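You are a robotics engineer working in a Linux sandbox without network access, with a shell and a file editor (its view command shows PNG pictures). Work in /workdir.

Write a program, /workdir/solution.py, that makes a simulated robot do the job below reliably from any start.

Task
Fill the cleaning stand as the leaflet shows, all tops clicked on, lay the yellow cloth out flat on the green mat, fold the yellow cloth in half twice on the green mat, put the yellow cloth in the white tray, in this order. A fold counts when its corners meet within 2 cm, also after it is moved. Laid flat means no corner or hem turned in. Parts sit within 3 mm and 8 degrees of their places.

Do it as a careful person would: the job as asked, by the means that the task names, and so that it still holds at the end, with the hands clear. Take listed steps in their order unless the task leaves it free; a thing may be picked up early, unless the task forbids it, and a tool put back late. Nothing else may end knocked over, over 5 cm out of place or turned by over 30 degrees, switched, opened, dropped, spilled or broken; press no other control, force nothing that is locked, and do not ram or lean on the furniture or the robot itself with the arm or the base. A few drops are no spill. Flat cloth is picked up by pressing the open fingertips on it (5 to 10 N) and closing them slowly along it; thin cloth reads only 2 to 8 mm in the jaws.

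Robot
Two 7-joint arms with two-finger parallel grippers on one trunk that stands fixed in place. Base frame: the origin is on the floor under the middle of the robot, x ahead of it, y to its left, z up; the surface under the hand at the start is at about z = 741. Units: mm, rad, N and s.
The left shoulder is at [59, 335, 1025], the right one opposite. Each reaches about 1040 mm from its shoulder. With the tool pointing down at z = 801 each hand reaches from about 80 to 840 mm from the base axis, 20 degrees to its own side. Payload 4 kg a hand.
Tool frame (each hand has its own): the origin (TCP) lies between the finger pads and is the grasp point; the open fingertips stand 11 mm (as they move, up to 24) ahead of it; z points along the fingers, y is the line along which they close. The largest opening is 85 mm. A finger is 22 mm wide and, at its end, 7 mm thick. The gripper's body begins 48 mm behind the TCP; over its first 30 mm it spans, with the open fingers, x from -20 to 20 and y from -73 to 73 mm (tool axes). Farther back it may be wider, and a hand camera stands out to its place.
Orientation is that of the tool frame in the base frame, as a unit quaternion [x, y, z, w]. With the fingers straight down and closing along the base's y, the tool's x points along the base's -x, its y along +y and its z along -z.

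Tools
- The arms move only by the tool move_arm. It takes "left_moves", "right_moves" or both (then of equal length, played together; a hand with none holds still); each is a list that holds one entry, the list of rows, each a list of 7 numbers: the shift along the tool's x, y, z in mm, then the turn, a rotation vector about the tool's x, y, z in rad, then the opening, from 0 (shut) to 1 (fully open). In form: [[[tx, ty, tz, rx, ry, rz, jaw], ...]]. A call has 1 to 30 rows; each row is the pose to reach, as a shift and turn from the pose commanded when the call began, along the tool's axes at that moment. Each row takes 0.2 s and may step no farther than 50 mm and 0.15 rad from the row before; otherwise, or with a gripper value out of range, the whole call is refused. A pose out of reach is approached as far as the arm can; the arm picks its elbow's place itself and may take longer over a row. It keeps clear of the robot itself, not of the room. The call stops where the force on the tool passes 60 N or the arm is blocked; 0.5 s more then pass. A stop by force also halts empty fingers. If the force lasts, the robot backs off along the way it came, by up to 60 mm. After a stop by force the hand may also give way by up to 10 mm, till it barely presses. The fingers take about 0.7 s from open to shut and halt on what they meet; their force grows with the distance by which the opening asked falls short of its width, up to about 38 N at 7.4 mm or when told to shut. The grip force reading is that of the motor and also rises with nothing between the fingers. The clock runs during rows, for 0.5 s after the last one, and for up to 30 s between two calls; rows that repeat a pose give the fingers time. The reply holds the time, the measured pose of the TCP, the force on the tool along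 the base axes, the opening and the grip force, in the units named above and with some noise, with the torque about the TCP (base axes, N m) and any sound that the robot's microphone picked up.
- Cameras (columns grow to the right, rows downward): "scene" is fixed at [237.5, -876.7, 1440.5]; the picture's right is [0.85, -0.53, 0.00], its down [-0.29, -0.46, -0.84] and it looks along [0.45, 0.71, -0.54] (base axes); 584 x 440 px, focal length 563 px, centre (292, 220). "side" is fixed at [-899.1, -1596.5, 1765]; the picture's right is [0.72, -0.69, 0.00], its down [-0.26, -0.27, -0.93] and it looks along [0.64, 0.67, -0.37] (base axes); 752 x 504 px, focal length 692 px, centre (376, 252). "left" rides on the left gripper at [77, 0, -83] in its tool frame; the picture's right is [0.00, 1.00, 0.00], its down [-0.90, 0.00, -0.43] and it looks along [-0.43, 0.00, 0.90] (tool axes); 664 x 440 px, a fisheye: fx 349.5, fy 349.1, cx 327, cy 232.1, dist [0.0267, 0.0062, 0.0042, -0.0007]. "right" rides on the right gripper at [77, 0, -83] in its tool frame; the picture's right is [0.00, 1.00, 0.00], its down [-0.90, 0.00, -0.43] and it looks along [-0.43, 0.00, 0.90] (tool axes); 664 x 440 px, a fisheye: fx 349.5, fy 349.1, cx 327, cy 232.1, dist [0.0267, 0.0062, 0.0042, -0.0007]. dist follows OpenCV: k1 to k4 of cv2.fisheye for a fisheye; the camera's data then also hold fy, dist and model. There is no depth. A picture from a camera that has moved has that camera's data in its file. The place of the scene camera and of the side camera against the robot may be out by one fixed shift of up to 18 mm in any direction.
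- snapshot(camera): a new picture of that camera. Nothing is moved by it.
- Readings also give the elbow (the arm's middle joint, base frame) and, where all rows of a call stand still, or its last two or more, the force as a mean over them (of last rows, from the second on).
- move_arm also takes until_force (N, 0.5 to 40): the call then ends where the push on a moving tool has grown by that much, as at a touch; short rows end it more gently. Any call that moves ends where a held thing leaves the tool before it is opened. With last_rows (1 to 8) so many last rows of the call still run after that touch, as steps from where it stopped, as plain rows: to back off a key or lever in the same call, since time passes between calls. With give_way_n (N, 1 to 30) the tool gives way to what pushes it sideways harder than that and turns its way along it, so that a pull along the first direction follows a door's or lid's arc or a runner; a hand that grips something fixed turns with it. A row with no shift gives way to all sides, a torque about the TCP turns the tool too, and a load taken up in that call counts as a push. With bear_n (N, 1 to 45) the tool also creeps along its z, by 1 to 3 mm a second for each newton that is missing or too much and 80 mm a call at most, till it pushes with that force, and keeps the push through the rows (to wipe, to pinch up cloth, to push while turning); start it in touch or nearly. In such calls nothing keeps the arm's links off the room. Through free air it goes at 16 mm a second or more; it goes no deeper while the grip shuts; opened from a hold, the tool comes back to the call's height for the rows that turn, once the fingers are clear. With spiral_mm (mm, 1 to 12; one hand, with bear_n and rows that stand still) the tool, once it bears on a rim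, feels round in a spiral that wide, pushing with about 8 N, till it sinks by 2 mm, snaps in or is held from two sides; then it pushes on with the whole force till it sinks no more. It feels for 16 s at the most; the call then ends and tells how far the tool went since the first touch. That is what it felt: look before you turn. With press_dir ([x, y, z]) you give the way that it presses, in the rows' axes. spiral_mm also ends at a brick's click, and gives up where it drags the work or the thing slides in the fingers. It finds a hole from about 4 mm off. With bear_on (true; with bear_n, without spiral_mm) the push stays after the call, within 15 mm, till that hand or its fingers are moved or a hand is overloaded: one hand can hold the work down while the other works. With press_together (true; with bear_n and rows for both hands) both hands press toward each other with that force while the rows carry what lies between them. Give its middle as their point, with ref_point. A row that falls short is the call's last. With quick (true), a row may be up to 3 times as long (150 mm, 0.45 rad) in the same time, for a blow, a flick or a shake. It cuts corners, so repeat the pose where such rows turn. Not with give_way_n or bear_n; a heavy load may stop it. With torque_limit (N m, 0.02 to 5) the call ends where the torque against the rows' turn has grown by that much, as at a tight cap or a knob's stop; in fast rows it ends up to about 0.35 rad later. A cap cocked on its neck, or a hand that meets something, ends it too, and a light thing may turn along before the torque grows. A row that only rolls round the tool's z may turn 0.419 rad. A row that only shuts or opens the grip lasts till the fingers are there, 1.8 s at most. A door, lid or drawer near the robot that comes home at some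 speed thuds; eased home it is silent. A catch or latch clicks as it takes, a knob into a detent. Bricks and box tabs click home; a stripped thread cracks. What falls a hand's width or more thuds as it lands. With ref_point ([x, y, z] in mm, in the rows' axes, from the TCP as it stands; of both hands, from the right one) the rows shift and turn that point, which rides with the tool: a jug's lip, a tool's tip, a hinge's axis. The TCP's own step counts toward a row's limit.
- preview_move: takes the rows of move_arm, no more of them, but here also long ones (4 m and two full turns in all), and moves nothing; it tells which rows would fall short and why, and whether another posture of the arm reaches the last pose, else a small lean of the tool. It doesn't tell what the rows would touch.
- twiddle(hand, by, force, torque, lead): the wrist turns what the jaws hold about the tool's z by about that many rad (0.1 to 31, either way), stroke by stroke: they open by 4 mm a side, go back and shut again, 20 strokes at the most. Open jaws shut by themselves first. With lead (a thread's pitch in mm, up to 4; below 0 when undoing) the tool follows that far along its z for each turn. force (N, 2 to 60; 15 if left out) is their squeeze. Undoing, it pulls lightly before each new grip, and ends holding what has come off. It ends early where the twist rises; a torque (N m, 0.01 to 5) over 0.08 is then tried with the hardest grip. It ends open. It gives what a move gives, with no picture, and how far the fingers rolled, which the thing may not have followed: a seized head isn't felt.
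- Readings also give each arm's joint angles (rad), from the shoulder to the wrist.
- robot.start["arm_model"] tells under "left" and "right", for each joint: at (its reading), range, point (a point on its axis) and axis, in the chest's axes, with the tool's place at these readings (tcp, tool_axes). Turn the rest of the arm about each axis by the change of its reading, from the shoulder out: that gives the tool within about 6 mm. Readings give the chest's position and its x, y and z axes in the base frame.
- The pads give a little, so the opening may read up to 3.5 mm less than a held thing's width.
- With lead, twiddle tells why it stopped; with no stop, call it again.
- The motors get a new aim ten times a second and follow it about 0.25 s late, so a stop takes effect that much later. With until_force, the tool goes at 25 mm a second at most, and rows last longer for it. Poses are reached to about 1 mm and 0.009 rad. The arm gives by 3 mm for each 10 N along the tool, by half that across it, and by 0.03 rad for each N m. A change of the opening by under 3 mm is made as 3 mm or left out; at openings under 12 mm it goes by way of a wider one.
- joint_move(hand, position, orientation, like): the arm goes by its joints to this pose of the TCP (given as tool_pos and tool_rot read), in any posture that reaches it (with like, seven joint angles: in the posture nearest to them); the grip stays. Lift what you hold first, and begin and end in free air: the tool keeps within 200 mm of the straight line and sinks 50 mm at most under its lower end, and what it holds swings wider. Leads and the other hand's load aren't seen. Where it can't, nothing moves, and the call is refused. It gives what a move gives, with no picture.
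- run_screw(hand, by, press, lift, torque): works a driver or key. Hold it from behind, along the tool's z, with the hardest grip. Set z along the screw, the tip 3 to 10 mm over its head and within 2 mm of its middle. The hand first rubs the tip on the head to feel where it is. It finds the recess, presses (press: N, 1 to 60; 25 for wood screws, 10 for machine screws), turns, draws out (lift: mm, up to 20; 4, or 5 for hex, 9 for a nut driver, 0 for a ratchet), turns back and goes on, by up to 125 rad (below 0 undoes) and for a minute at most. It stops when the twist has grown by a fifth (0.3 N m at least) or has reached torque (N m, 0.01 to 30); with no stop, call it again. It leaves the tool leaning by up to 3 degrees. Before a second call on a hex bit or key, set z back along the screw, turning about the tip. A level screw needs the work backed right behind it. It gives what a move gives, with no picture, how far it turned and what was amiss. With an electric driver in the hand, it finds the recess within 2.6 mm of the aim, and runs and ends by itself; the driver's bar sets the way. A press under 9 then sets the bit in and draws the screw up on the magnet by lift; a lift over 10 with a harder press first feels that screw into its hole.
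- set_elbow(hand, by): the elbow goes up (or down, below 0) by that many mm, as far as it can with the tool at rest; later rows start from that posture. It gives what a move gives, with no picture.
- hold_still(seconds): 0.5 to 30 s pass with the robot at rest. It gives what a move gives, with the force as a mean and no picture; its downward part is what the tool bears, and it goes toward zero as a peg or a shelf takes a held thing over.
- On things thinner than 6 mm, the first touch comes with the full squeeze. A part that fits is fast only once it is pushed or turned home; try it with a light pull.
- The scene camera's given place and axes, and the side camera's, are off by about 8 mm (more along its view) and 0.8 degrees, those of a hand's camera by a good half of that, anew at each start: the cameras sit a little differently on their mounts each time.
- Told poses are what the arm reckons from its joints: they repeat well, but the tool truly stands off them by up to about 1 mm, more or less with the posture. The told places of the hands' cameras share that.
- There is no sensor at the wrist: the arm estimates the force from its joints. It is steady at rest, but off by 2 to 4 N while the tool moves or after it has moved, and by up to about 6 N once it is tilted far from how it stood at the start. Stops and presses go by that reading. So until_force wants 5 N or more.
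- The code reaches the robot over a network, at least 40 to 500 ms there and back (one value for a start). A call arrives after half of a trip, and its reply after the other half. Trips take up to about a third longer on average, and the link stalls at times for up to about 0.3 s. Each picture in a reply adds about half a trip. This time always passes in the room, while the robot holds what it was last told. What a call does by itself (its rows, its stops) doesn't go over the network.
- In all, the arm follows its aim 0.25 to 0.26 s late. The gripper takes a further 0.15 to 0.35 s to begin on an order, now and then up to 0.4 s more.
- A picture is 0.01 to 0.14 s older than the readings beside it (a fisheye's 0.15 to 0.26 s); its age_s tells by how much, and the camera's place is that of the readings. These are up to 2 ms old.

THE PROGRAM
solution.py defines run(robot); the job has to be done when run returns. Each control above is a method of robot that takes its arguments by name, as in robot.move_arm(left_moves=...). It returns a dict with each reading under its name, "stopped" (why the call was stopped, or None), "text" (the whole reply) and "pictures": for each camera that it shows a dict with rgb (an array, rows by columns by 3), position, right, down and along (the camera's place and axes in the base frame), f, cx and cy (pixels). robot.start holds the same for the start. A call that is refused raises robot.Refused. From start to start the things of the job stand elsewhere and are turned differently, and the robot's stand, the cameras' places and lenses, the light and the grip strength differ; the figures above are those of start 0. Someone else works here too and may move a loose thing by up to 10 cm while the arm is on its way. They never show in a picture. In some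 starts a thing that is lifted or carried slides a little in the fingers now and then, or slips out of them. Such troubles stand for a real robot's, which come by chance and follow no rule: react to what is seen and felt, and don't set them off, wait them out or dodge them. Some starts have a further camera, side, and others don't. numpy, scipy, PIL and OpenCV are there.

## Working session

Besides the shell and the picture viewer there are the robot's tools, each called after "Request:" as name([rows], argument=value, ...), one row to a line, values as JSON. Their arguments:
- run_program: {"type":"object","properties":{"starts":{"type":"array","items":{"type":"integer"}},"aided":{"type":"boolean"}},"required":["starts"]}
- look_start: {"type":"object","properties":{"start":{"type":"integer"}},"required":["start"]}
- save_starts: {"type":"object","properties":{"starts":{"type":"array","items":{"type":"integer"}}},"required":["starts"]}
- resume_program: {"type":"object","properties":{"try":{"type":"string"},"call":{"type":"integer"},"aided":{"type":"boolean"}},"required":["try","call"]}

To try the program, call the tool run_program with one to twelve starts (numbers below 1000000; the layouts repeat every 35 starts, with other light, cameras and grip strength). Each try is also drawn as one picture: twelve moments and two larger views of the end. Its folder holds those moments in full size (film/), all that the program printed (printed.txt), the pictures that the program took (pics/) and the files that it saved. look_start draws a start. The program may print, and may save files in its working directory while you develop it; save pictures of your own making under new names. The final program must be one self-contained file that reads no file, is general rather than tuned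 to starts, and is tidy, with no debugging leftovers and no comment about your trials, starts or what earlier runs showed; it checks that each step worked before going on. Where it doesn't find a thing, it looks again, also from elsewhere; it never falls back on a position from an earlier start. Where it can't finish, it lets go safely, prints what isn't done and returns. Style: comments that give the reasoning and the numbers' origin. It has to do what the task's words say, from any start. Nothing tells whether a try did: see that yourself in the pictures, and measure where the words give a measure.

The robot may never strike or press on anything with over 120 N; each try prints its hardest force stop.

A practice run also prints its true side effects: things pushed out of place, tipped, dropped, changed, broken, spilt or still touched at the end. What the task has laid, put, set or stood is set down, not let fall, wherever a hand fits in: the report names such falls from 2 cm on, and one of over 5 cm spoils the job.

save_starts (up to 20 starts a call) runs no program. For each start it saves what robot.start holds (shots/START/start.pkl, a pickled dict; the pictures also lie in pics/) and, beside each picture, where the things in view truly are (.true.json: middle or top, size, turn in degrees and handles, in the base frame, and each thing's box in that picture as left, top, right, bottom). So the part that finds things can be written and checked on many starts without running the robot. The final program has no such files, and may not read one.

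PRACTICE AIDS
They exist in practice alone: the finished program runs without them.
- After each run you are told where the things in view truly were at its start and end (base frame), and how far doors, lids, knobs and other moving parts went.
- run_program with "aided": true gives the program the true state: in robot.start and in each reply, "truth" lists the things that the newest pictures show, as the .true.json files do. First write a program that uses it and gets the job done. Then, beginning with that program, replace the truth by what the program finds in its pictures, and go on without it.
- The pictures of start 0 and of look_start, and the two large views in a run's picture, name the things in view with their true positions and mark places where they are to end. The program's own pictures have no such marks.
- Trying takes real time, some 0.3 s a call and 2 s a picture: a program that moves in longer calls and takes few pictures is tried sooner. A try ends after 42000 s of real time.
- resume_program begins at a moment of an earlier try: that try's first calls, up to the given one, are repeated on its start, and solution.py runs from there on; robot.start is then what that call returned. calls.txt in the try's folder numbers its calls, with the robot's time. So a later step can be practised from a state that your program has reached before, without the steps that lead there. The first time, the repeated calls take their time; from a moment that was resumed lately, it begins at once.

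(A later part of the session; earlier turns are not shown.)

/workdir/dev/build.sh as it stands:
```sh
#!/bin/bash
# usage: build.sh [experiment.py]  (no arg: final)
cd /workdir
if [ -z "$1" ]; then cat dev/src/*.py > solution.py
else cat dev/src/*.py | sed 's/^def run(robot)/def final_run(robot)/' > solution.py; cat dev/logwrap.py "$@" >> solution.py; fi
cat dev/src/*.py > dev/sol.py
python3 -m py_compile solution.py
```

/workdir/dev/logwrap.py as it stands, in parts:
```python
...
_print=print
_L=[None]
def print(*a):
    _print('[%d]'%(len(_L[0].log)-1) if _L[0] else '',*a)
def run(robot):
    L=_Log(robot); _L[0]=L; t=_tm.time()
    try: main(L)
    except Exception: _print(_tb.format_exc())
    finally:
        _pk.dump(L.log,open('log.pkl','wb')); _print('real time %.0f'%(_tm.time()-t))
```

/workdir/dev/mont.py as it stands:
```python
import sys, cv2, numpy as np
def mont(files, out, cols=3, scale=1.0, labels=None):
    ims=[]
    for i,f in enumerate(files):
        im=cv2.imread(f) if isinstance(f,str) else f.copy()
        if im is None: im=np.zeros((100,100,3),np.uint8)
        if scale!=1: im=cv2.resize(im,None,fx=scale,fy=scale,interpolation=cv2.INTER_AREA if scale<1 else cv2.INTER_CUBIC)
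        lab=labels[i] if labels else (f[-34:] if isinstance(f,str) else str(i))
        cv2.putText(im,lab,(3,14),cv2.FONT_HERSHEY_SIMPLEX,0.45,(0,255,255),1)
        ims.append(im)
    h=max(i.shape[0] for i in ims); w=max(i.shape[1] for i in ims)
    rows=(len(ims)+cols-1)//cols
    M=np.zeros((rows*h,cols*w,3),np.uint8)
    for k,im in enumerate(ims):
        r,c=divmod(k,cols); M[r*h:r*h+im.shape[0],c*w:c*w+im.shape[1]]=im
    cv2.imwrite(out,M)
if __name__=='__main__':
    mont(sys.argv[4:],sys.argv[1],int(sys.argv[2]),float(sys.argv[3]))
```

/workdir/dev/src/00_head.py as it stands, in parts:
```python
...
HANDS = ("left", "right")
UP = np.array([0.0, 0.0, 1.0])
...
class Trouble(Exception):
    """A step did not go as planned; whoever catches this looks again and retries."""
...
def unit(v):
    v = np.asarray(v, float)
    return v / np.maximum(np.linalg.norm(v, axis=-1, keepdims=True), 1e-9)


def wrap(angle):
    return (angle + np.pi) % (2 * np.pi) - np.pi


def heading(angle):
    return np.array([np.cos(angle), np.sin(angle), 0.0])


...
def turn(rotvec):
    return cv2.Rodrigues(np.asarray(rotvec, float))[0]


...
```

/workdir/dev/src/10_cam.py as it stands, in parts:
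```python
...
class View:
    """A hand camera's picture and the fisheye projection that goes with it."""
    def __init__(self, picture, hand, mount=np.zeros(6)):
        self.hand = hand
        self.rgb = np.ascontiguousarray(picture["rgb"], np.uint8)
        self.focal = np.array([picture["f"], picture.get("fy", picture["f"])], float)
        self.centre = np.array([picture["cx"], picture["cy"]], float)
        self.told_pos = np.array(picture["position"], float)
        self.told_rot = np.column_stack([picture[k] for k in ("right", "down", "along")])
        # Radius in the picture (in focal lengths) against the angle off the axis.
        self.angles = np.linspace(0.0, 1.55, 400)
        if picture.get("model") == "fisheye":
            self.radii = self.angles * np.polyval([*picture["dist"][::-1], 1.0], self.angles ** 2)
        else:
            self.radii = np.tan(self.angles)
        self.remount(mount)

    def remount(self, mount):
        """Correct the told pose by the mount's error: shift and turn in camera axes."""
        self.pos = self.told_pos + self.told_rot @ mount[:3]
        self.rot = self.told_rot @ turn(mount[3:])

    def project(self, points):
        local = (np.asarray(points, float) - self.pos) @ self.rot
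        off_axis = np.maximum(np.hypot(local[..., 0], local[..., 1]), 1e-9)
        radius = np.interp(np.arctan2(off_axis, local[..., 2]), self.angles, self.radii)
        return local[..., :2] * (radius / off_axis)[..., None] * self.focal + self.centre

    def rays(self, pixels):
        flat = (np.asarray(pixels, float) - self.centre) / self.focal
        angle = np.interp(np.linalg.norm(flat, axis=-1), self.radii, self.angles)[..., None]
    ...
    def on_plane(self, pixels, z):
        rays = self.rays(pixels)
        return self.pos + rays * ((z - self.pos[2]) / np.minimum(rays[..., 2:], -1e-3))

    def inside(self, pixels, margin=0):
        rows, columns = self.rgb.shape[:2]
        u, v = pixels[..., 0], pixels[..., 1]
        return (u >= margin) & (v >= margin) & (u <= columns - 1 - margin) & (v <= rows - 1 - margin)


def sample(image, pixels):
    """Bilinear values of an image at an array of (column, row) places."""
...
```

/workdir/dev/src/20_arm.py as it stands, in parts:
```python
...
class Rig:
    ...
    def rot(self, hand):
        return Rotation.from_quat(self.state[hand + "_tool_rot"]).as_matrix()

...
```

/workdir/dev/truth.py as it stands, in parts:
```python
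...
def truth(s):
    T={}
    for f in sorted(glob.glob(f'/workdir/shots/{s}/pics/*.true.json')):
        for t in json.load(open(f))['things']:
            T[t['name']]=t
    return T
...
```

Request:
run_program(starts=[0,1,3,24], aided=true)

```text
start 0: the program ran to its end; ended at 91 s after 72 calls; force stops 0; side effects: none; picture: runs/006_start0/film.png
truly, at the start (base frame, mm): screen spray bottle middle [447.0, 433.0, 783.0], turned -11.0 degrees; dust blower bulb middle [584.0, 410.0, 780.0], turned -148.0 degrees; glue remover bottle middle [454.0, 357.0, 773.0], turned -65.0 degrees; swab tube middle [455.0, 510.0, 776.0], turned -33.0 degrees; lens brush middle [438.0, 301.0, 774.0], turned -79.0 degrees; spray cap middle [518.0, 258.0, 752.0], turned 13.0 degrees; blower nozzle middle [590.0, 303.0, 747.0], turned -52.0 degrees; dropper cap middle [519.0, 337.0, 748.0], turned -89.0 degrees; swab cap middle [444.0, 252.0, 748.0], turned 75.0 degrees; yellow cloth middle [495.0, -374.0, 758.0], its own corners [[580.0, -338.0, 740.0], [553.0, -418.0, 740.0], [424.0, -395.0, 740.0], [416.0, -272.0, 740.0]], 29% lying open; green mat top [586.0, 11.0, 741.0], turned -93.0 degrees; tray top [771.0, -354.0, 743.0], turned -55.0 degrees; cleaning stand middle [675.0, 336.0, 754.0], turned -93.0 degrees
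truly, at the end (base frame, mm): screen spray bottle middle [447.0, 433.0, 783.0], turned -11.0 degrees; dust blower bulb middle [584.0, 410.0, 780.0], turned -148.0 degrees; glue remover bottle middle [454.0, 357.0, 773.0], turned -65.0 degrees; swab tube middle [455.0, 510.0, 776.0], turned -33.0 degrees; lens brush middle [438.0, 301.0, 774.0], turned -79.0 degrees; spray cap middle [518.0, 258.0, 752.0], turned 13.0 degrees; blower nozzle middle [590.0, 303.0, 747.0], turned -52.0 degrees; dropper cap middle [519.0, 337.0, 748.0], turned -89.0 degrees; swab cap middle [444.0, 252.0, 748.0], turned 75.0 degrees; yellow cloth middle [495.0, -374.0, 758.0], its own corners [[580.0, -338.0, 740.0], [553.0, -418.0, 740.0], [424.0, -395.0, 740.0], [416.0, -272.0, 740.0]], 29% lying open; green mat top [586.0, 11.0, 741.0], turned -93.0 degrees; tray top [771.0, -354.0, 743.0], turned -55.0 degrees; cleaning stand middle [675.0, 336.0, 754.0], turned -93.0 degrees; teal mailer left inner wall middle [487.0, -597.0, 741.0], turned to 0.0 degrees (shut 90.0, open 0.0); teal mailer left wall top middle [485.0, -634.0, 741.0], turned to 0.0 degrees (shut 90.0, open 0.0); teal mailer left front ear middle [382.0, -674.0, 741.0], turned to -0.0 degrees (shut 90.0, open 0.0)
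truly, parts that move: teal mailer left inner wall turns from 90 (shut) to 0 (open) degrees: 0 at the start, 0 to 0 on the way, 0 at the end; teal mailer left wall top turns from 90 (shut) to 0 (open) degrees: 0 at the start, 0 to 0 on the way, 0 at the end; teal mailer left front ear turns from 90 (shut) to 0 (open) degrees: -0 at the start, -0 to -0 on the way, -0 at the end; teal mailer left outer wall turns from 90 (shut) to 0 (open) degrees: 0 at the start, 0 to 0 on the way, 0 at the end
6. 1030.] [ 0.1  0.2 -0.2] None [53.9, 346.0, 1445.0] [0.785, -0.047, 0.791, 1.997, 0.037, 0.874, -0.01] 57.9
[40] mv left [ 545.  278. 1044.] [ 0.1 -0.6 -1.4] None [237.0, 256.9, 1399.1] [0.424, 0.466, 0.527, 1.312, -0.232, 1.431, 1.663] 61.4
[42] mv left [545. 320. 992.] [-0.2  1.   0.8] None [244.9, 232.0, 1390.0] [0.517, 0.511, 0.604, 1.449, -0.087, 1.253, 1.618] 62.8
[44] mv left [675. 368. 897.] [-0.3  0.4 -0.7] None [385.0, 291.9, 1290.1] [0.134, 0.881, 0.463, 1.028, -0.358, 1.312, 1.84] 64.7
[46] mv left [615. 336. 887.] [ 0.2 -0.4  1.1] None [308.0, 208.0, 1342.3] [0.483, 0.703, 0.826, 1.613, -0.695, 0.904, 0.565] 68.2
[47] screen spray bottle
[48] mv left [447. 388. 876.] [ 0.   1.2 -0.9] None [237.0, 280.0, 1403.1] [0.311, 0.443, 0.529, 1.976, -0.18, 0.766, 1.876] 71.8
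[49] dust blower bulb
[50] mv left [584. 365. 876.] [ 0.3  0.1 -1. ] None [326.0, 261.9, 1344.0] [0.274, 0.705, 0.483, 1.484, -0.239, 1.021, 1.806] 73.5
[51] glue remover bottle
[52] mv left [454. 312. 876.] [-0.4 -0.6  0.1] None [226.8, 245.1, 1402.0] [0.506, 0.454, 0.524, 1.953, -0.169, 0.791, 1.66] 75.2
[53] swab tube
[54] mv left [455. 465. 876.] [ 0.7  0.3 -0.4] None [258.2, 315.1, 1396.1] [0.105, 0.485, 0.511, 1.899, -0.192, 0.792, 2.058] 76.9
[55] lens brush
[56] mv left [438. 256. 876.] [-0.2 -1.2  0. ] None [210.0, 219.1, 1402.0] [0.672, 0.452, 0.543, 1.963, -0.176, 0.806, 1.52] 79.0
[57] spray cap
[58] mv left [518. 213. 876.] [ 0.7  0.4 -0.6] None [265.2, 192.0, 1365.1] [0.616, 0.621, 0.487, 1.646, -0.218, 0.974, 1.489] 80.5
[59] blower nozzle
[60] mv left [590. 258. 876.] [-0.3  0.7  0. ] None [315.3, 210.1, 1337.0] [0.461, 0.726, 0.482, 1.435, -0.25, 1.059, 1.607] 82.0
[61] dropper cap
[62] mv left [519. 292. 876.] [-0.1  0.1  0.6] None [268.9, 225.0, 1375.1] [0.492, 0.581, 0.517, 1.724, -0.216, 0.909, 1.656] 83.3
[63] swab cap
[64] mv left [444. 207. 876.] [ 0.2 -0.5  0.1] None [210.9, 198.0, 1395.1] [0.747, 0.489, 0.51, 1.888, -0.171, 0.853, 1.4] 84.9
[66] mv left [455. 146. 884.] [0.1 0.5 0.4] None [205.8, 59.2, 1312.2] [1.1, 0.812, 0.646, 1.508, 0.052, 1.267, 1.004] 86.6
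[67] mv left [455. 146. 804.] [-0.8  0.  -0.8] None [226.0, 29.2, 1267.0] [1.086, 0.949, 0.613, 1.55, -0.005, 1.114, 0.969] 87.7
[69] mv left [525. 146. 804.] [ 0.9  0.5 -0.4] None [278.1, 38.9, 1237.1] [0.946, 1.033, 0.59, 1.309, 0.009, 1.222, 1.035] 89.0
[71] mv left [595. 146. 804.] [-0.6 -0.5  0.5] None [325.0, 51.1, 1196.1] [0.827, 1.143, 0.599, 1.019, -0.012, 1.361, 1.107] 90.3
real time 66

start 1: the program ran to its end; ended at 113 s after 74 calls; force stops 0; side effects: none; picture: runs/006_start1/film.png
truly, at the start (base frame, mm): screen spray bottle middle [509.0, 422.0, 779.0], turned -73.0 degrees; dust blower bulb middle [516.0, 265.0, 776.0], turned -130.0 degrees; glue remover bottle middle [427.0, 496.0, 769.0], turned 167.0 degrees; swab tube middle [544.0, 377.0, 772.0], turned -44.0 degrees; lens brush middle [588.0, 294.0, 770.0], turned -103.0 degrees; spray cap middle [601.0, 369.0, 748.0], turned -54.0 degrees; blower nozzle middle [567.0, 494.0, 743.0], turned -120.0 degrees; dropper cap middle [430.0, 265.0, 744.0], turned -1.0 degrees; swab cap middle [408.0, 319.0, 744.0], turned 169.0 degrees; yellow cloth middle [592.0, -299.0, 753.0], its own corners [[651.0, -238.0, 746.0], [662.0, -316.0, 737.0], [543.0, -359.0, 736.0], [497.0, -226.0, 736.0]], 28% lying open; green mat top [636.0, 48.0, 737.0], turned -83.0 degrees; tray top [946.0, -234.0, 739.0], turned -58.0 degrees; cleaning stand middle [668.0, 384.0, 750.0], turned -83.0 degrees; leaflet middle [935.0, 308.0, 868.0], turned -81.0 degrees
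truly, at the end (base frame, mm): screen spray bottle middle [509.0, 422.0, 779.0], turned -73.0 degrees; dust blower bulb middle [516.0, 265.0, 776.0], turned -130.0 degrees; glue remover bottle middle [427.0, 496.0, 769.0], turned 167.0 degrees; swab tube middle [544.0, 377.0, 772.0], turned -44.0 degrees; lens brush middle [588.0, 294.0, 770.0], turned -103.0 degrees; spray cap middle [601.0, 369.0, 748.0], turned -54.0 degrees; blower nozzle middle [567.0, 494.0, 743.0], turned -120.0 degrees; dropper cap middle [430.0, 265.0, 744.0], turned -1.0 degrees; swab cap middle [408.0, 319.0, 744.0], turned 169.0 degrees; yellow cloth middle [592.0, -299.0, 753.0], its own corners [[651.0, -238.0, 746.0], [662.0, -316.0, 737.0], [543.0, -359.0, 736.0], [497.0, -226.0, 736.0]], 28% lying open; green mat top [636.0, 48.0, 737.0], turned -83.0 degrees; tray top [946.0, -234.0, 739.0], turned -58.0 degrees; cleaning stand middle [668.0, 384.0, 750.0], turned -83.0 degrees; teal mailer left inner wall middle [644.0, -567.0, 737.0], turned to 0.0 degrees (shut 90.0, open 0.0); teal mailer left wall top middle [648.0, -604.0, 737.0], turned to 0.0 degrees (shut 90.0, open 0.0); leaflet middle [935.0, 308.0, 868.0], turned -81.0 degrees
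truly, parts that move: teal mailer left inner wall turns from 90 (shut) to 0 (open) degrees: 0 at the start, 0 to 0 on the way, 0 at the end; teal mailer left front ear turns from 90 (shut) to 0 (open) degrees: -0 at the start, -0 to -0 on the way, -0 at the end; teal mailer left wall top turns from 90 (shut) to 0 (open) degrees: 0 at the start, 0 to 0 on the way, 0 at the end
6.] [-0.4 -0.1  0. ] None [50.0, 352.1, 1445.1] [0.78, -0.066, 0.942, 2.016, -0.002, 0.864, 0.175] 70.6
[42] mv left [ 538.  326. 1040.] [ 1.   0.6 -1.2] None [237.7, 259.9, 1400.1] [0.408, 0.463, 0.654, 1.361, -0.278, 1.415, 1.803] 74.6
[44] mv left [538. 368. 988.] [-0.1  0.6  1.3] None [245.8, 235.1, 1390.1] [0.504, 0.508, 0.724, 1.503, -0.138, 1.211, 1.77] 76.3
[46] mv left [668. 416. 893.] [ 0.3 -0.3 -0.3] None [388.9, 306.1, 1285.9] [0.093, 0.892, 0.548, 1.047, -0.431, 1.314, 1.96] 78.3
[48] mv left [608. 384. 883.] [-0.6  1.2 -0.5] None [321.9, 219.9, 1335.1] [0.426, 0.731, 0.906, 1.642, -0.798, 0.93, 0.749] 82.2
[49] screen spray bottle
[50] mv left [509. 377. 872.] [ 0.1 -0.7 -0.7] None [280.9, 247.9, 1374.0] [0.386, 0.585, 0.625, 1.78, -0.295, 0.873, 1.915] 86.1
[51] dust blower bulb
[52] mv left [516. 220. 872.] [ 0.2 -0.6  0.4] None [259.0, 173.1, 1360.9] [0.691, 0.637, 0.618, 1.676, -0.309, 0.963, 1.588] 88.2
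[53] glue remover bottle
[54] mv left [427. 451. 872.] [-1.3  0.3 -0.5] None [244.0, 293.9, 1402.1] [0.229, 0.452, 0.648, 2.014, -0.264, 0.742, 2.128] 90.6
[55] swab tube
[56] mv left [544. 332. 872.] [ 0.3  0.6 -0.4] None [295.9, 224.8, 1357.0] [0.443, 0.653, 0.611, 1.649, -0.309, 0.951, 1.813] 93.5
[57] lens brush
[58] mv left [588. 249. 872.] [-0.3  0.3  0.2] None [312.9, 184.1, 1328.0] [0.545, 0.757, 0.6, 1.433, -0.332, 1.08, 1.648] 95.3
[59] spray cap
[60] mv left [601. 324. 872.] [ 0.6 -1.9 -0.3] None [332.1, 223.1, 1327.1] [0.396, 0.759, 0.592, 1.426, -0.344, 1.065, 1.796] 97.8
[61] blower nozzle
[62] mv left [567. 449. 872.] [ 0.1  0.6 -0.1] None [331.9, 291.0, 1344.1] [0.168, 0.702, 0.581, 1.538, -0.33, 0.984, 2.046] 99.8
[63] dropper cap
[64] mv left [430. 220. 872.] [-0.3  1.3 -1. ] None [201.0, 188.9, 1395.1] [0.819, 0.485, 0.637, 1.958, -0.253, 0.822, 1.511] 103.2
[65] swab cap
[66] mv left [408. 274. 872.] [ 0.  -0.1 -0.4] None [192.8, 215.8, 1407.0] [0.75, 0.419, 0.675, 2.075, -0.232, 0.756, 1.623] 105.0
[68] mv left [448. 194. 880.] [0.5 0.2 0.3] None [192.9, 53.0, 1313.0] [1.148, 0.806, 0.805, 1.648, -0.016, 1.161, 1.138] 107.0
[69] mv left [448. 194. 800.] [-0.6 -1.  -0.3] None [216.0, 23.0, 1265.9] [1.121, 0.949, 0.745, 1.689, -0.086, 0.998, 1.105] 109.0
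[71] mv left [518. 194. 800.] [0.5 0.1 1.1] None [266.0, 35.0, 1243.0] [0.981, 1.016, 0.719, 1.468, -0.068, 1.094, 1.15] 110.6
[73] mv left [588. 194. 800.] [ 0.1 -0.3  0.3] None [314.1, 49.2, 1208.1] [0.855, 1.11, 0.719, 1.204, -0.093, 1.215, 1.216] 112.3
real time 75

start 3: the program ran to its end; ended at 92 s after 74 calls; force stops 0; side effects: none; picture: runs/006_start3/film.png
truly, at the start (base frame, mm): screen spray bottle middle [626.0, 523.0, 776.0], turned -57.0 degrees; dust blower bulb middle [513.0, 400.0, 772.0], turned -139.0 degrees; glue remover bottle middle [613.0, 465.0, 766.0], turned -98.0 degrees; swab tube middle [442.0, 405.0, 769.0], turned -31.0 degrees; lens brush middle [594.0, 351.0, 766.0], turned -121.0 degrees; spray cap middle [433.0, 309.0, 745.0], turned 65.0 degrees; blower nozzle middle [508.0, 323.0, 740.0], turned 141.0 degrees; dropper cap middle [546.0, 504.0, 740.0], turned -163.0 degrees; swab cap middle [587.0, 278.0, 741.0], turned 51.0 degrees; yellow cloth middle [577.0, -286.0, 751.0], its own corners [[658.0, -273.0, 733.0], [633.0, -355.0, 739.0], [512.0, -277.0, 733.0], [597.0, -187.0, 733.0]], 26% lying open; green mat top [669.0, 61.0, 734.0], turned -85.0 degrees; tray top [875.0, -299.0, 736.0], turned -96.0 degrees; cleaning stand middle [708.0, 397.0, 747.0], turned -85.0 degrees
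truly, at the end (base frame, mm): screen spray bottle middle [626.0, 523.0, 776.0], turned -57.0 degrees; dust blower bulb middle [513.0, 400.0, 772.0], turned -139.0 degrees; glue remover bottle middle [613.0, 465.0, 766.0], turned -98.0 degrees; swab tube middle [442.0, 405.0, 769.0], turned -31.0 degrees; lens brush middle [594.0, 351.0, 766.0], turned -121.0 degrees; spray cap middle [433.0, 309.0, 745.0], turned 65.0 degrees; blower nozzle middle [508.0, 323.0, 740.0], turned 141.0 degrees; dropper cap middle [546.0, 504.0, 740.0], turned -163.0 degrees; swab cap middle [587.0, 278.0, 741.0], turned 51.0 degrees; yellow cloth middle [577.0, -286.0, 751.0], its own corners [[658.0, -273.0, 733.0], [633.0, -355.0, 739.0], [512.0, -277.0, 733.0], [597.0, -187.0, 733.0]], 26% lying open; green mat top [669.0, 61.0, 734.0], turned -85.0 degrees; tray top [875.0, -299.0, 736.0], turned -96.0 degrees; cleaning stand middle [708.0, 397.0, 747.0], turned -85.0 degrees; teal mailer left inner wall middle [664.0, -554.0, 733.0], turned to 0.0 degrees (shut 90.0, open 0.0); teal mailer left wall top middle [668.0, -591.0, 733.0], turned to 0.0 degrees (shut 90.0, open 0.0); teal mailer left front ear middle [573.0, -646.0, 733.0], turned to -0.0 degrees (shut 90.0, open 0.0)
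truly, parts that move: teal mailer left inner wall turns from 90 (shut) to 0 (open) degrees: 0 at the start, 0 to 0 on the way, 0 at the end; teal mailer left front ear turns from 90 (shut) to 0 (open) degrees: -0 at the start, -0 to -0 on the way, -0 at the end; teal mailer left wall top turns from 90 (shut) to 0 (open) degrees: 0 at the start, 0 to 0 on the way, 0 at the end; teal mailer left outer wall turns from 90 (shut) to 0 (open) degrees: 0 at the start, 0 to 0 on the way, 0 at the end
7. 1023.] [-0.1  0.   0.1] None [106.1, 304.1, 1442.0] [0.675, 0.112, 0.991, 1.911, -0.232, 0.895, 0.421] 62.8
[42] mv left [ 578.  339. 1037.] [-0.2  0.1  0.4] None [272.1, 271.9, 1383.0] [0.297, 0.543, 0.572, 1.218, -0.288, 1.456, 1.819] 66.0
[44] mv left [578. 381. 985.] [-0.1  0.4  0.9] None [284.9, 246.1, 1370.1] [0.387, 0.599, 0.653, 1.344, -0.161, 1.274, 1.78] 67.1
[46] mv left [708. 429. 890.] [ 1.5 -0.8  0.8] None [413.0, 333.1, 1254.0] [0.01, 0.99, 0.468, 0.813, -0.387, 1.401, 1.895] 68.6
[48] mv left [648. 397. 880.] [-0.6  0.6 -0.6] None [348.0, 241.0, 1318.1] [0.325, 0.787, 0.817, 1.485, -0.75, 0.97, 0.677] 71.8
[49] screen spray bottle
[50] mv left [626. 478. 869.] [ 0.4 -0.3 -0.3] None [371.9, 320.1, 1307.0] [0.052, 0.827, 0.511, 1.265, -0.305, 1.11, 2.018] 75.1
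[51] dust blower bulb
[52] mv left [513. 355. 869.] [-0.3 -0.2 -0.3] None [279.1, 247.9, 1373.9] [0.386, 0.583, 0.559, 1.772, -0.258, 0.866, 1.829] 76.7
[53] glue remover bottle
[54] mv left [613. 420. 869.] [ 0.9 -0.1 -0.9] None [355.9, 285.0, 1320.9] [0.171, 0.784, 0.52, 1.363, -0.3, 1.068, 1.925] 78.0
[55] swab tube
[56] mv left [442. 360. 869.] [-1.1  0.8  0.7] None [231.3, 261.0, 1403.1] [0.417, 0.445, 0.569, 2.009, -0.204, 0.745, 1.833] 79.6
[57] lens brush
[58] mv left [594. 306. 869.] [ 0.8 -0.1 -1.3] None [328.9, 226.0, 1331.0] [0.391, 0.747, 0.513, 1.436, -0.274, 1.052, 1.709] 81.1
[59] spray cap
[60] mv left [433. 264. 869.] [-1.   0.7 -0.6] None [211.1, 215.9, 1401.1] [0.681, 0.457, 0.585, 2.002, -0.215, 0.771, 1.581] 82.7
[61] blower nozzle
[62] mv left [508. 278. 869.] [ 0.7 -0.3 -0.2] None [266.0, 215.1, 1374.1] [0.536, 0.586, 0.536, 1.754, -0.243, 0.892, 1.648] 83.8
[63] dropper cap
[64] mv left [546. 459. 869.] [1.4 0.4 1.1] None [319.0, 305.9, 1356.1] [0.117, 0.658, 0.515, 1.604, -0.267, 0.93, 2.037] 85.4
[65] swab cap
[66] mv left [587. 233. 869.] [ 0.2 -1.  -1.5] None [312.9, 188.0, 1329.9] [0.534, 0.752, 0.522, 1.429, -0.278, 1.059, 1.576] 87.3
[68] mv left [488. 207. 877.] [0.  0.7 1.1] None [225.0, 63.0, 1304.8] [1.04, 0.833, 0.756, 1.566, 0.017, 1.161, 1.155] 88.9
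[69] mv left [488. 207. 797.] [-0.1  0.  -0.6] None [251.9, 36.1, 1257.1] [1.012, 0.977, 0.714, 1.595, -0.058, 1.018, 1.136] 89.9
[71] mv left [558. 207. 797.] [ 0.2 -0.3 -0.3] None [299.9, 51.9, 1229.1] [0.878, 1.054, 0.681, 1.349, -0.045, 1.129, 1.182] 91.0
[73] mv left [628. 207. 797.] [-0.3 -0.8  0.5] None [346.0, 67.0, 1187.9] [0.761, 1.164, 0.688, 1.049, -0.068, 1.278, 1.232] 92.0
real time 67

start 24: the program ran to its end; ended at 122 s after 72 calls; force stops 0; side effects: none; picture: runs/006_start24/film.png
truly, at the start (base frame, mm): screen spray bottle middle [530.0, 151.0, 780.0], turned 128.0 degrees; dust blower bulb middle [614.0, 171.0, 777.0], turned 180.0 degrees; glue remover bottle middle [645.0, 286.0, 770.0], turned 166.0 degrees; swab tube middle [469.0, 323.0, 773.0], turned -176.0 degrees; lens brush middle [596.0, 236.0, 771.0], turned -65.0 degrees; spray cap middle [544.0, 293.0, 749.0], turned 157.0 degrees; blower nozzle middle [575.0, 373.0, 744.0], turned -50.0 degrees; dropper cap middle [492.0, 240.0, 745.0], turned -107.0 degrees; swab cap middle [495.0, 368.0, 745.0], turned 27.0 degrees; yellow cloth middle [502.0, -446.0, 753.0], its own corners [[588.0, -444.0, 737.0], [538.0, -512.0, 737.0], [429.0, -439.0, 737.0], [463.0, -324.0, 737.0]], 30% lying open; green mat top [624.0, -89.0, 738.0], turned -94.0 degrees; tray top [759.0, -468.0, 740.0], turned -88.0 degrees; cleaning stand middle [718.0, 235.0, 751.0], turned -94.0 degrees
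truly, at the end (base frame, mm): screen spray bottle middle [530.0, 151.0, 780.0], turned 128.0 degrees; dust blower bulb middle [614.0, 171.0, 777.0], turned 180.0 degrees; glue remover bottle middle [645.0, 286.0, 770.0], turned 166.0 degrees; swab tube middle [469.0, 323.0, 773.0], turned -176.0 degrees; lens brush middle [596.0, 236.0, 771.0], turned -65.0 degrees; spray cap middle [544.0, 293.0, 749.0], turned 157.0 degrees; blower nozzle middle [575.0, 373.0, 744.0], turned -50.0 degrees; dropper cap middle [492.0, 240.0, 745.0], turned -107.0 degrees; swab cap middle [495.0, 368.0, 745.0], turned 27.0 degrees; yellow cloth middle [502.0, -446.0, 753.0], its own corners [[588.0, -444.0, 737.0], [538.0, -512.0, 737.0], [429.0, -439.0, 737.0], [463.0, -324.0, 737.0]], 30% lying open; green mat top [624.0, -89.0, 738.0], turned -94.0 degrees; tray top [759.0, -468.0, 740.0], turned -88.0 degrees; cleaning stand middle [718.0, 235.0, 751.0], turned -94.0 degrees; teal mailer left inner wall middle [515.0, -694.0, 738.0], turned to 0.0 degrees (shut 90.0, open 0.0); teal mailer left wall top middle [512.0, -731.0, 738.0], turned to 0.0 degrees (shut 90.0, open 0.0); teal mailer left front ear middle [409.0, -770.0, 738.0], turned to -0.0 degrees (shut 90.0, open 0.0)
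truly, parts that move: teal mailer left inner wall turns from 90 (shut) to 0 (open) degrees: 0 at the start, 0 to 0 on the way, 0 at the end; teal mailer left back ear turns from 90 (shut) to 0 (open) degrees: 0 at the start, 0 to 0 on the way, 0 at the end; teal mailer left wall top turns from 90 (shut) to 0 (open) degrees: 0 at the start, 0 to 0 on the way, 0 at the end; teal mailer left front ear turns from 90 (shut) to 0 (open) degrees: -0 at the start, -0 to -0 on the way, -0 at the end; teal mailer left outer wall turns from 90 (shut) to 0 (open) degrees: 0 at the start, 0 to 0 on the way, 0 at the end
1027.] [ 0.5 -0.1  0.3] None [103.8, 299.1, 1442.1] [0.738, 0.12, 0.518, 1.857, 0.014, 0.883, -0.241] 71.3
[40] mv left [ 588.  177. 1041.] [-0.4 -0.1 -1.4] None [284.0, 247.9, 1371.9] [0.375, 0.599, 0.19, 1.051, -0.103, 1.504, 1.361] 75.6
[42] mv left [588. 219. 989.] [-0.3 -0.5  0.2] None [288.1, 229.0, 1362.9] [0.44, 0.632, 0.243, 1.178, 0.051, 1.389, 1.319] 77.7
[44] mv left [718. 267. 894.] [-0.1 -0.2 -0.2] None [410.1, 287.0, 1254.2] [0.138, 0.993, 0.136, 0.745, -0.117, 1.414, 1.527] 80.0
[46] mv left [658. 235. 884.] [-0.1 -0.1  0.6] None [318.0, 206.1, 1333.0] [0.471, 0.74, 0.532, 1.408, -0.424, 0.895, 0.141] 84.1
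[47] screen spray bottle
[48] mv left [530. 106. 873.] [ 0.6  0.4 -0.4] None [287.0, 186.1, 1347.9] [0.586, 0.691, 0.162, 1.45, -0.019, 1.047, 1.121] 88.4
[49] dust blower bulb
[50] mv left [614. 126. 873.] [ 0.4  0.5 -0.7] None [345.0, 193.1, 1303.1] [0.464, 0.846, 0.148, 1.129, -0.024, 1.216, 1.215] 90.3
[51] glue remover bottle
[52] mv left [645. 241. 873.] [-0.3  0.   1.1] None [358.1, 249.0, 1310.1] [0.284, 0.822, 0.166, 1.178, -0.019, 1.159, 1.407] 92.7
[53] swab tube
[54] mv left [469. 278. 873.] [-0.9 -0.8 -0.2] None [243.0, 274.2, 1399.1] [0.328, 0.469, 0.178, 1.878, 0.024, 0.815, 1.386] 95.2
[55] lens brush
[56] mv left [596. 191. 873.] [0.6 1.1 0.1] None [328.0, 224.1, 1332.0] [0.394, 0.75, 0.169, 1.328, -0.021, 1.096, 1.311] 98.3
[57] spray cap
[58] mv left [544. 248. 873.] [ 0.8 -1.2 -0.6] None [295.9, 255.0, 1364.9] [0.328, 0.625, 0.162, 1.581, -0.002, 0.967, 1.375] 101.0
[59] blower nozzle
[60] mv left [575. 328. 873.] [-0.9  0.   0. ] None [314.0, 291.1, 1358.0] [0.175, 0.654, 0.182, 1.525, -0.007, 0.972, 1.546] 103.6
[61] dropper cap
[62] mv left [492. 195. 873.] [0.8 0.3 0.6] None [260.9, 235.1, 1382.0] [0.468, 0.555, 0.155, 1.712, 0.017, 0.913, 1.225] 106.7
[63] swab cap
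[64] mv left [495. 323. 873.] [ 0.6 -1.1 -0.7] None [262.9, 291.0, 1391.1] [0.216, 0.51, 0.188, 1.805, 0.009, 0.841, 1.511] 109.5
[66] mv left [498.  45. 881.] [-0.7 -0.3  1.2] None [271.7, 53.1, 1260.9] [0.932, 0.972, 0.295, 1.026, 0.197, 1.571, 0.812] 112.5
[67] mv left [498.  45. 801.] [-0.2  2.  -0.4] None [284.9, 33.9, 1221.9] [0.935, 1.079, 0.297, 1.084, 0.175, 1.419, 0.775] 114.6
[69] mv left [568.  45. 801.] [-0.1  0.2 -0.3] None [332.8, 44.0, 1169.0] [0.822, 1.218, 0.295, 0.742, 0.182, 1.59, 0.869] 116.4
[71] mv left [638.  45. 801.] [-1.8  0.5  0.7] None [398.0, 80.8, 1055.0] [0.653, 1.51, -0.712, 0.084, 1.19, 1.934, 0.956] 121.1
real time 80
```

```bash
cd /workdir; tail -qn1 runs/00[6-9]*/printed.txt; cut -c1-200 runs/009*/printed.txt | head -30
```

```text
real time 66
real time 75
real time 80
real time 67cut: 'runs/009*/printed.txt': No such file or directory
```

```bash
cd /workdir; python3 - <<'E'
s=open('dev/logwrap.py').read()
s=s.replace("""    _print('[%d]'%(len(_L[0].log)-1) if _L[0] else '',*a)""","""    with open('debug.txt','a') as f: _print('[%d|p%d]'%(len(_L[0].log)-1,sum(x[0]=='snapshot' for x in _L[0].log)) if _L[0] else '',*a,file=f)
    _last[:]=a
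_last=[]
np.set_printoptions(precision=2,suppress=True,linewidth=200)""")
s=s.replace("_print('real time %.0f'%(_tm.time()-t))","_print('real %.0f s;'%(_tm.time()-t),' '.join(map(str,_last))[:200])")
s=s.replace("except Exception: _print(_tb.format_exc())","except Exception: print(_tb.format_exc()); _print(_tb.format_exc()[-400:])")
open('dev/logwrap.py','w').write(s)
E
cat > dev/pics.py <<'E'
import sys,glob; sys.path.insert(0,'/workdir/dev')
from mont import *
def rundir(tag):
    a,b=(str(tag).split(':')+['*'])[:2]
    return sorted(glob.glob('/workdir/runs/%03d_start%s'%(int(a),b))+glob.glob('/workdir/runs/%03d_start%s_*'%(int(a),b)))[0]
def files(tag):
    return [x for x in sorted(glob.glob(rundir(tag)+'/pics/*.png'),key=lambda x:int(x.split('/')[-1].split('_')[0])) if '/000_' not in x]
def pic(f):
    import json
    p=json.load(open(f[:-4]+'.json')); p['rgb']=cv2.imread(f)[:,:,::-1].copy(); return p,f[:-4].split('_')[-1]
def log(tag):
    import pickle; return pickle.load(open(rundir(tag)+'/log.pkl','rb'))
if __name__=='__main__':
    f=files(sys.argv[1]); idx=list(range(len(f)))
    sel=eval(sys.argv[2]) if len(sys.argv)>2 else idx
    sel=[i for i in sel if i<len(f)]
    cols=int(sys.argv[3]) if len(sys.argv)>3 else 4; sc=float(sys.argv[4]) if len(sys.argv)>4 else 0.6
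    mont([f[i] for i in sel],'/workdir/view/a.png',cols,sc,['%d %s'%(i,f[i].split('/')[-1][:-4]) for i in sel]); print(len(f))
E
python3 dev/pics.py 6:1 "idx[:21]" 6 0.48
```

```text
33
```

View /workdir/view/a.png

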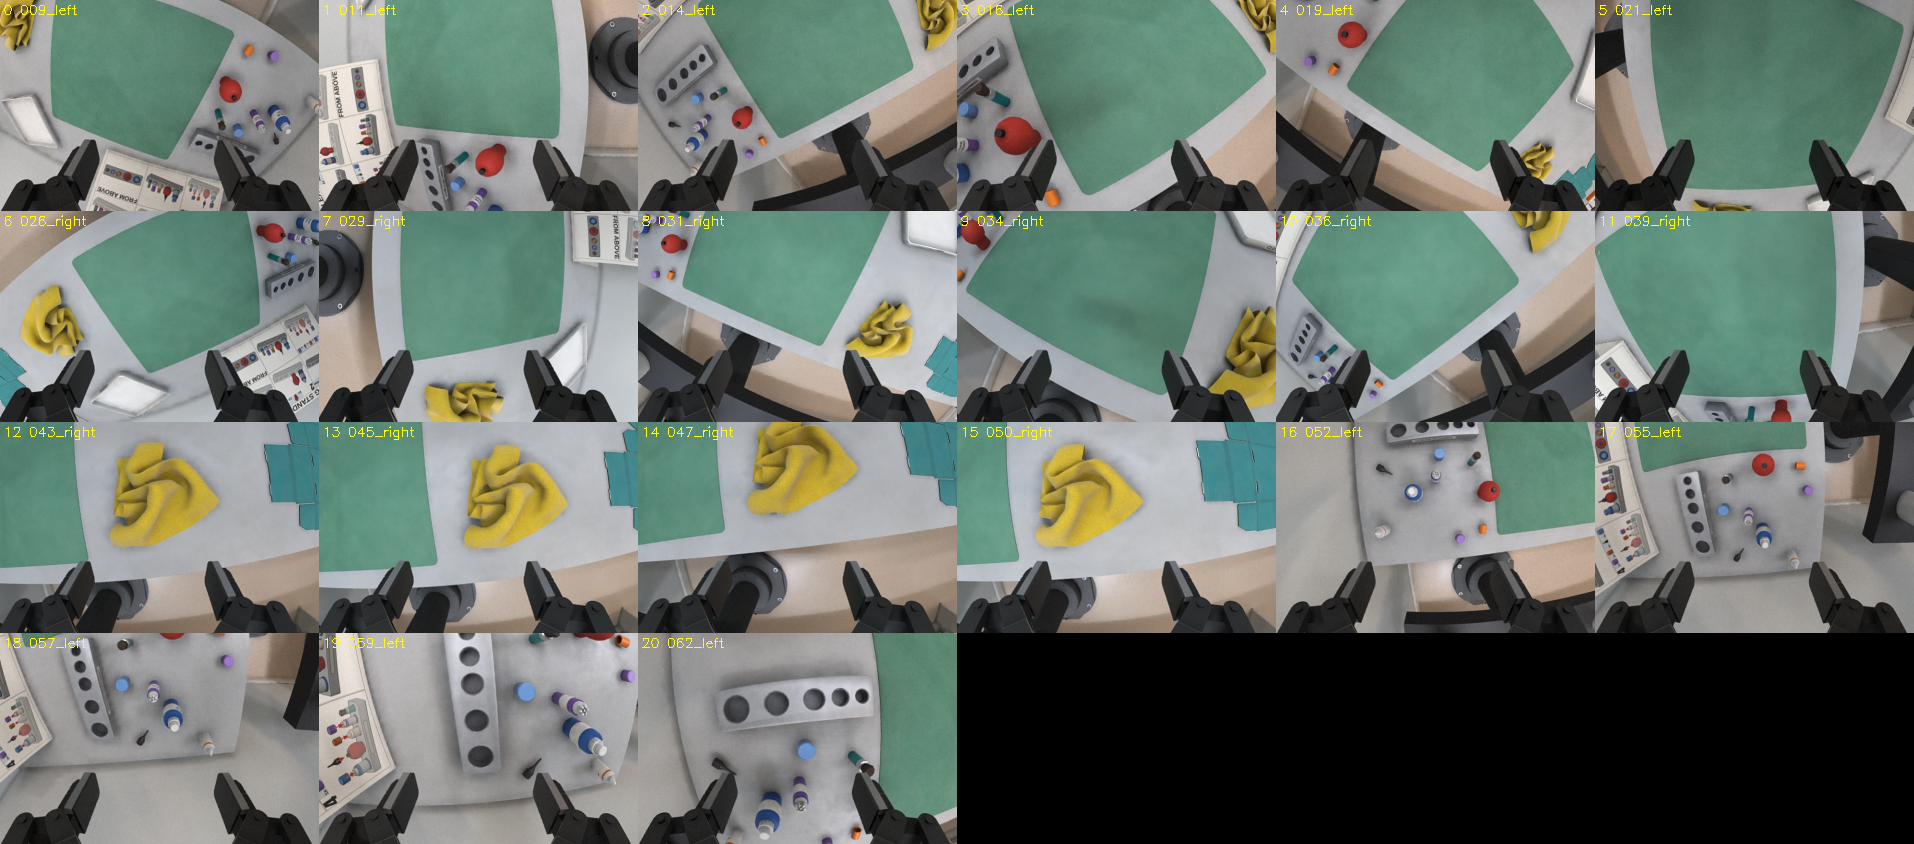

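```bash
cd /workdir; python3 - <<'E'
s=open('dev/src/10_cam.py').read()
s=s.replace('''        self.remount(mount)

    def remount''','''        self.remount(mount)
        # Bench and walls are grey, so the near-grey pixels give brightness and colour cast.
        raw = self.rgb.astype(np.float32)
        few = raw[::4, ::4].reshape(-1, 3)
        grey = few[(few.min(1) > 0.78 * few.max(1)) & (few.max(1) > 60)]
        self.colour = raw / (np.median(grey, axis=0) if len(grey) > 300 else np.float32(150))
        hsv = cv2.cvtColor(cv2.GaussianBlur(self.colour, (0, 0), 0.7), cv2.COLOR_RGB2HSV)
        self.hue, self.saturation, self.value = cv2.split(hsv)

    def hued(self, low, high, saturation, value=0.2):
        """Pixels with a hue from low to high (degrees, may pass 360)."""
        return (((self.hue - low) % 360 < high - low) & (self.saturation > saturation)
                & (self.value > value))

    def remount''')
s+='''def blobs(mask, least=1):
    """Masks of the connected regions of at least that many pixels, largest first."""
    count, labels, stats, _ = cv2.connectedComponentsWithStats(mask.astype(np.uint8))
    order = sorted(range(1, count), key=lambda k: -stats[k, cv2.CC_STAT_AREA])
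    return [labels == k for k in order if stats[k, cv2.CC_STAT_AREA] >= least]


def outline(mask):
    contours = cv2.findContours(mask.astype(np.uint8), cv2.RETR_EXTERNAL, cv2.CHAIN_APPROX_NONE)[0]
    return max(contours, key=cv2.contourArea)[:, 0].astype(float)


def peak_offsets(strength, offsets):
    """Place and height of each row's highest value, refined by a parabola."""
    best = np.argmax(strength[:, 1:-1], axis=1) + 1
    before, top, after = (strength[np.arange(len(best)), best + k] for k in (-1, 0, 1))
    fine = np.clip(0.5 * (before - after) / np.minimum(before - 2 * top + after, -1e-9), -1, 1)
    return offsets[best] + fine * (offsets[1] - offsets[0]), top


'''
open('dev/src/10_cam.py','w').write(s)
E
cat > dev/src/30_mat.py <<'E'
# ---------------------------------------------------------------- mat and camera calibration

MAT_THICKNESS = 2.0


class Mat:
    """The green mat. Its axes (x away from the robot, y to the left) are the bench's."""

    def __init__(self, x, y, z, yaw, side):
        self.centre = np.array([x, y, z])
        self.z, self.bench_z, self.yaw, self.half = z, z - MAT_THICKNESS, yaw, side / 2
        self.rot = turn(UP * yaw)

    def to_base(self, local):
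        return self.centre + np.asarray(local, float) @ self.rot.T

    def to_local(self, point):
        return (np.asarray(point, float) - self.centre) @ self.rot


def green(view):
    return view.hued(115, 165, 0.2)


def rough_mat(views, z):
    """The square round the green seen in the views, taking it to lie at height z."""
    points = [view.on_plane(outline(found[0]), z)[:, :2]
              for view in views if (found := blobs(green(view), 8000))]
    if not points:
        raise Trouble("the green mat is not in view")
    (x, y), size, degrees = cv2.minAreaRect(np.vstack(points).astype(np.float32))
    return Mat(x, y, z, wrap(4 * np.radians(degrees)) / 4, max(size))


def mat_edge_pixels(view, mat, search):
    """Where green meets grey near the mat's expected edges: pixels and edge numbers."""
    along = np.linspace(25 - mat.half, mat.half - 25, 40)  # the corners are rounded
    sides = np.repeat(np.arange(4), len(along))
    out = np.array([heading(side * np.pi / 2) for side in sides])
    edge = out * mat.half + np.cross(UP, out) * np.tile(along, 4)[:, None]
    pixels = view.project(mat.to_base(edge))
    across = unit(view.project(mat.to_base(edge + out)) - pixels)
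    offsets = np.arange(-search - 4, search + 4.1, 0.5)
    colours = sample(view.colour, pixels[:, None] + across[:, None] * offsets[:, None])
    greenness = (colours[..., 1] - colours[..., 0]) / (colours[..., 1] + 0.05)
    shift, _ = peak_offsets(-ndimage.gaussian_filter1d(greenness, 2.0, axis=1, order=1), offsets)
    pixels = pixels + across * shift[:, None]
    inner, outer = pixels - 4 * across, pixels + 4 * across
    clean = (view.inside(pixels, 6) & (sample(green(view).astype(np.float32), inner) > 0.9)
             & (sample(view.saturation, outer) < 0.15) & (sample(view.value, outer) > 0.6))
    return pixels[clean], sides[clean]


def calibrate(views, mat):
    """Fit the mat and both cameras' mounts so that its edges agree in all the views."""
    numbers = np.r_[mat.centre, mat.yaw, 2 * mat.half, np.zeros(12)]
    # A hand camera sits about 4.5 mm and 0.008 rad off its told place.
    expected = np.tile([4.5] * 3 + [0.008] * 3, 2)

    def apply(values):
        mounts = dict(zip(HANDS, values[5:].reshape(2, 6)))
        for view in views:
            view.remount(mounts[view.hand])
        return Mat(*values[:5]), mounts

    def misfit(values, edges):
        trial, errors = apply(values)[0], []
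        for view, (pixels, sides) in zip(views, edges):
            out = np.column_stack([np.cos(sides * np.pi / 2), np.sin(sides * np.pi / 2)])
            seen, eye = trial.to_local(view.on_plane(pixels, trial.z)), trial.to_local(view.pos)
            # From beyond an edge, the green ends at the foot of the mat's side.
            side_face = np.maximum(out @ eye[:2] - trial.half, 0) * MAT_THICKNESS / eye[2]
            error = np.sum(seen[:, :2] * out, axis=1) - trial.half - side_face
            errors.append(error * view.focal[0] * eye[2] / np.sum((seen - eye) ** 2, axis=1))
        return np.concatenate(errors + [2 * values[5:] / expected])

    for search in (30, 8, 3):
        mat = apply(numbers)[0]
        edges = [mat_edge_pixels(view, mat, search) for view in views]
        fit = least_squares(misfit, numbers, args=(edges,), loss="soft_l1",
                            x_scale=np.r_[1, 1, 1, 0.003, 1, expected / 4])
        numbers = fit.x
    if len(fit.fun) < 300 or np.median(np.abs(fit.fun)) > 1.0:
        raise Trouble("the mat's edges do not agree between the views")
    calibrate.fit = fit #DEV
    return apply(numbers)


E
dev/build.sh; cat > dev/t_cal.py <<'E'
import sys,time; sys.path.insert(0,'/workdir/dev')
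from pics import *; from sol import *; from truth import truth
np.set_printoptions(precision=2,suppress=True,linewidth=200)
def cal(tag,sel=range(12),verbose=False):
    f=files(tag); V=[View(*pic(f[i])) for i in sel]+[View(*pic(rundir(tag)+f'/pics/000_{h}.png')) for h in HANDS]
    m0=rough_mat(V,741); t=time.time(); mat,mo=calibrate(V,m0)
    if verbose: print(tag,m0.centre,m0.half*2,'->',mat.centre,'%.2f %.2f'%(np.degrees(mat.yaw),mat.half*2),[np.r_[mo[h][:3],np.degrees(mo[h][3:])] for h in HANDS],'n',len(calibrate.fit.fun),'med %.2f'%np.median(abs(calibrate.fit.fun)),'%.1fs'%(time.time()-t))
    return mat,mo
if __name__=='__main__':
  for s in (0,1,3,24):
    print(truth(s)['green mat'])
    cal(f'6:{s}',verbose=True); cal(f'6:{s}',[1,2,3,4,7,8,9,10],True)
E
python3 dev/t_cal.py
```

```text
{'name': 'green mat', 'top': [586.0, 11.0, 741.0], 'size': [392.0, 392.0], 'yaw': -93.0}
6:0 [588.79  11.88 741.  ] 421.1670837402344 -> [586.57  10.07 739.2 ] -3.46 399.75 [array([ 5.14, -4.3 ,  1.21,  0.01, -0.11, -0.2 ]), array([-3.39, -3.72,  5.03, -0.66, -0.4 ,  0.17])] n 1608 med 0.20 0.5s
6:0 [590.19  11.08 741.  ] 418.6023864746094 -> [586.72  10.16 738.88] -3.41 400.37 [array([ 5.3 , -4.15,  0.67,  0.03, -0.12, -0.23]), array([-3.01, -3.57,  4.81, -0.65, -0.43,  0.14])] n 1124 med 0.16 0.3s
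{'name': 'green mat', 'top': [636.0, 48.0, 737.0], 'size': [392.0, 392.0], 'yaw': -83.0}
6:1 [637.17  47.38 741.  ] 412.9385986328125 -> [636.44  48.02 737.97] 6.32 397.76 [array([ 0.85,  0.26,  3.3 , -0.42,  0.14, -0.05]), array([ 6.46, -0.08, -0.65, -0.14, -0.19,  0.6 ])] n 1540 med 0.29 0.5s
6:1 [637.17  47.38 741.  ] 412.9385986328125 -> [636.54  48.03 737.96] 6.35 397.69 [array([ 0.75, -0.47,  3.29, -0.55,  0.14, -0.08]), array([ 6.95, -0.28, -0.67, -0.18, -0.22,  0.58])] n 1056 med 0.30 0.4s
{'name': 'green mat', 'top': [669.0, 61.0, 734.0], 'size': [392.0, 392.0], 'yaw': -85.0}
6:3 [665.65  59.07 741.  ] 402.202392578125 -> [668.89  60.11 733.99] 5.07 397.33 [array([ 1.95, -2.32, -7.63,  0.09,  0.06,  0.06]), array([-3.95, -4.12,  3.96, -0.42,  0.3 , -0.04])] n 1593 med 0.42 0.5s
6:3 [666.46  59.14 741.  ] 402.202392578125 -> [669.09  59.9  734.36] 5.08 397.49 [array([ 1.92, -3.18, -7.42, -0.11,  0.11,  0.1 ]), array([-3.18, -3.78,  3.68, -0.36,  0.25, -0.03])] n 1092 med 0.39 0.3s
{'name': 'green mat', 'top': [624.0, -89.0, 738.0], 'size': [392.0, 392.0], 'yaw': -94.0}
6:24 [624.67 -89.41 741.  ] 409.00836181640625 -> [623.72 -90.39 736.88] -4.34 397.64 [array([ 4.21,  2.42,  5.72, -0.09, -0.13,  0.42]), array([ 2.32, -1.19,  0.49,  0.13, -0.04,  0.34])] n 1554 med 0.14 0.5s
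6:24 [624.74 -89.3  741.  ] 408.7090759277344 -> [623.72 -90.45 736.8 ] -4.34 397.84 [array([ 4.42,  2.34,  5.73, -0.1 , -0.15,  0.43]), array([ 2.3 , -0.9 ,  0.33,  0.16, -0.02,  0.34])] n 1070 med 0.14 0.4s
```

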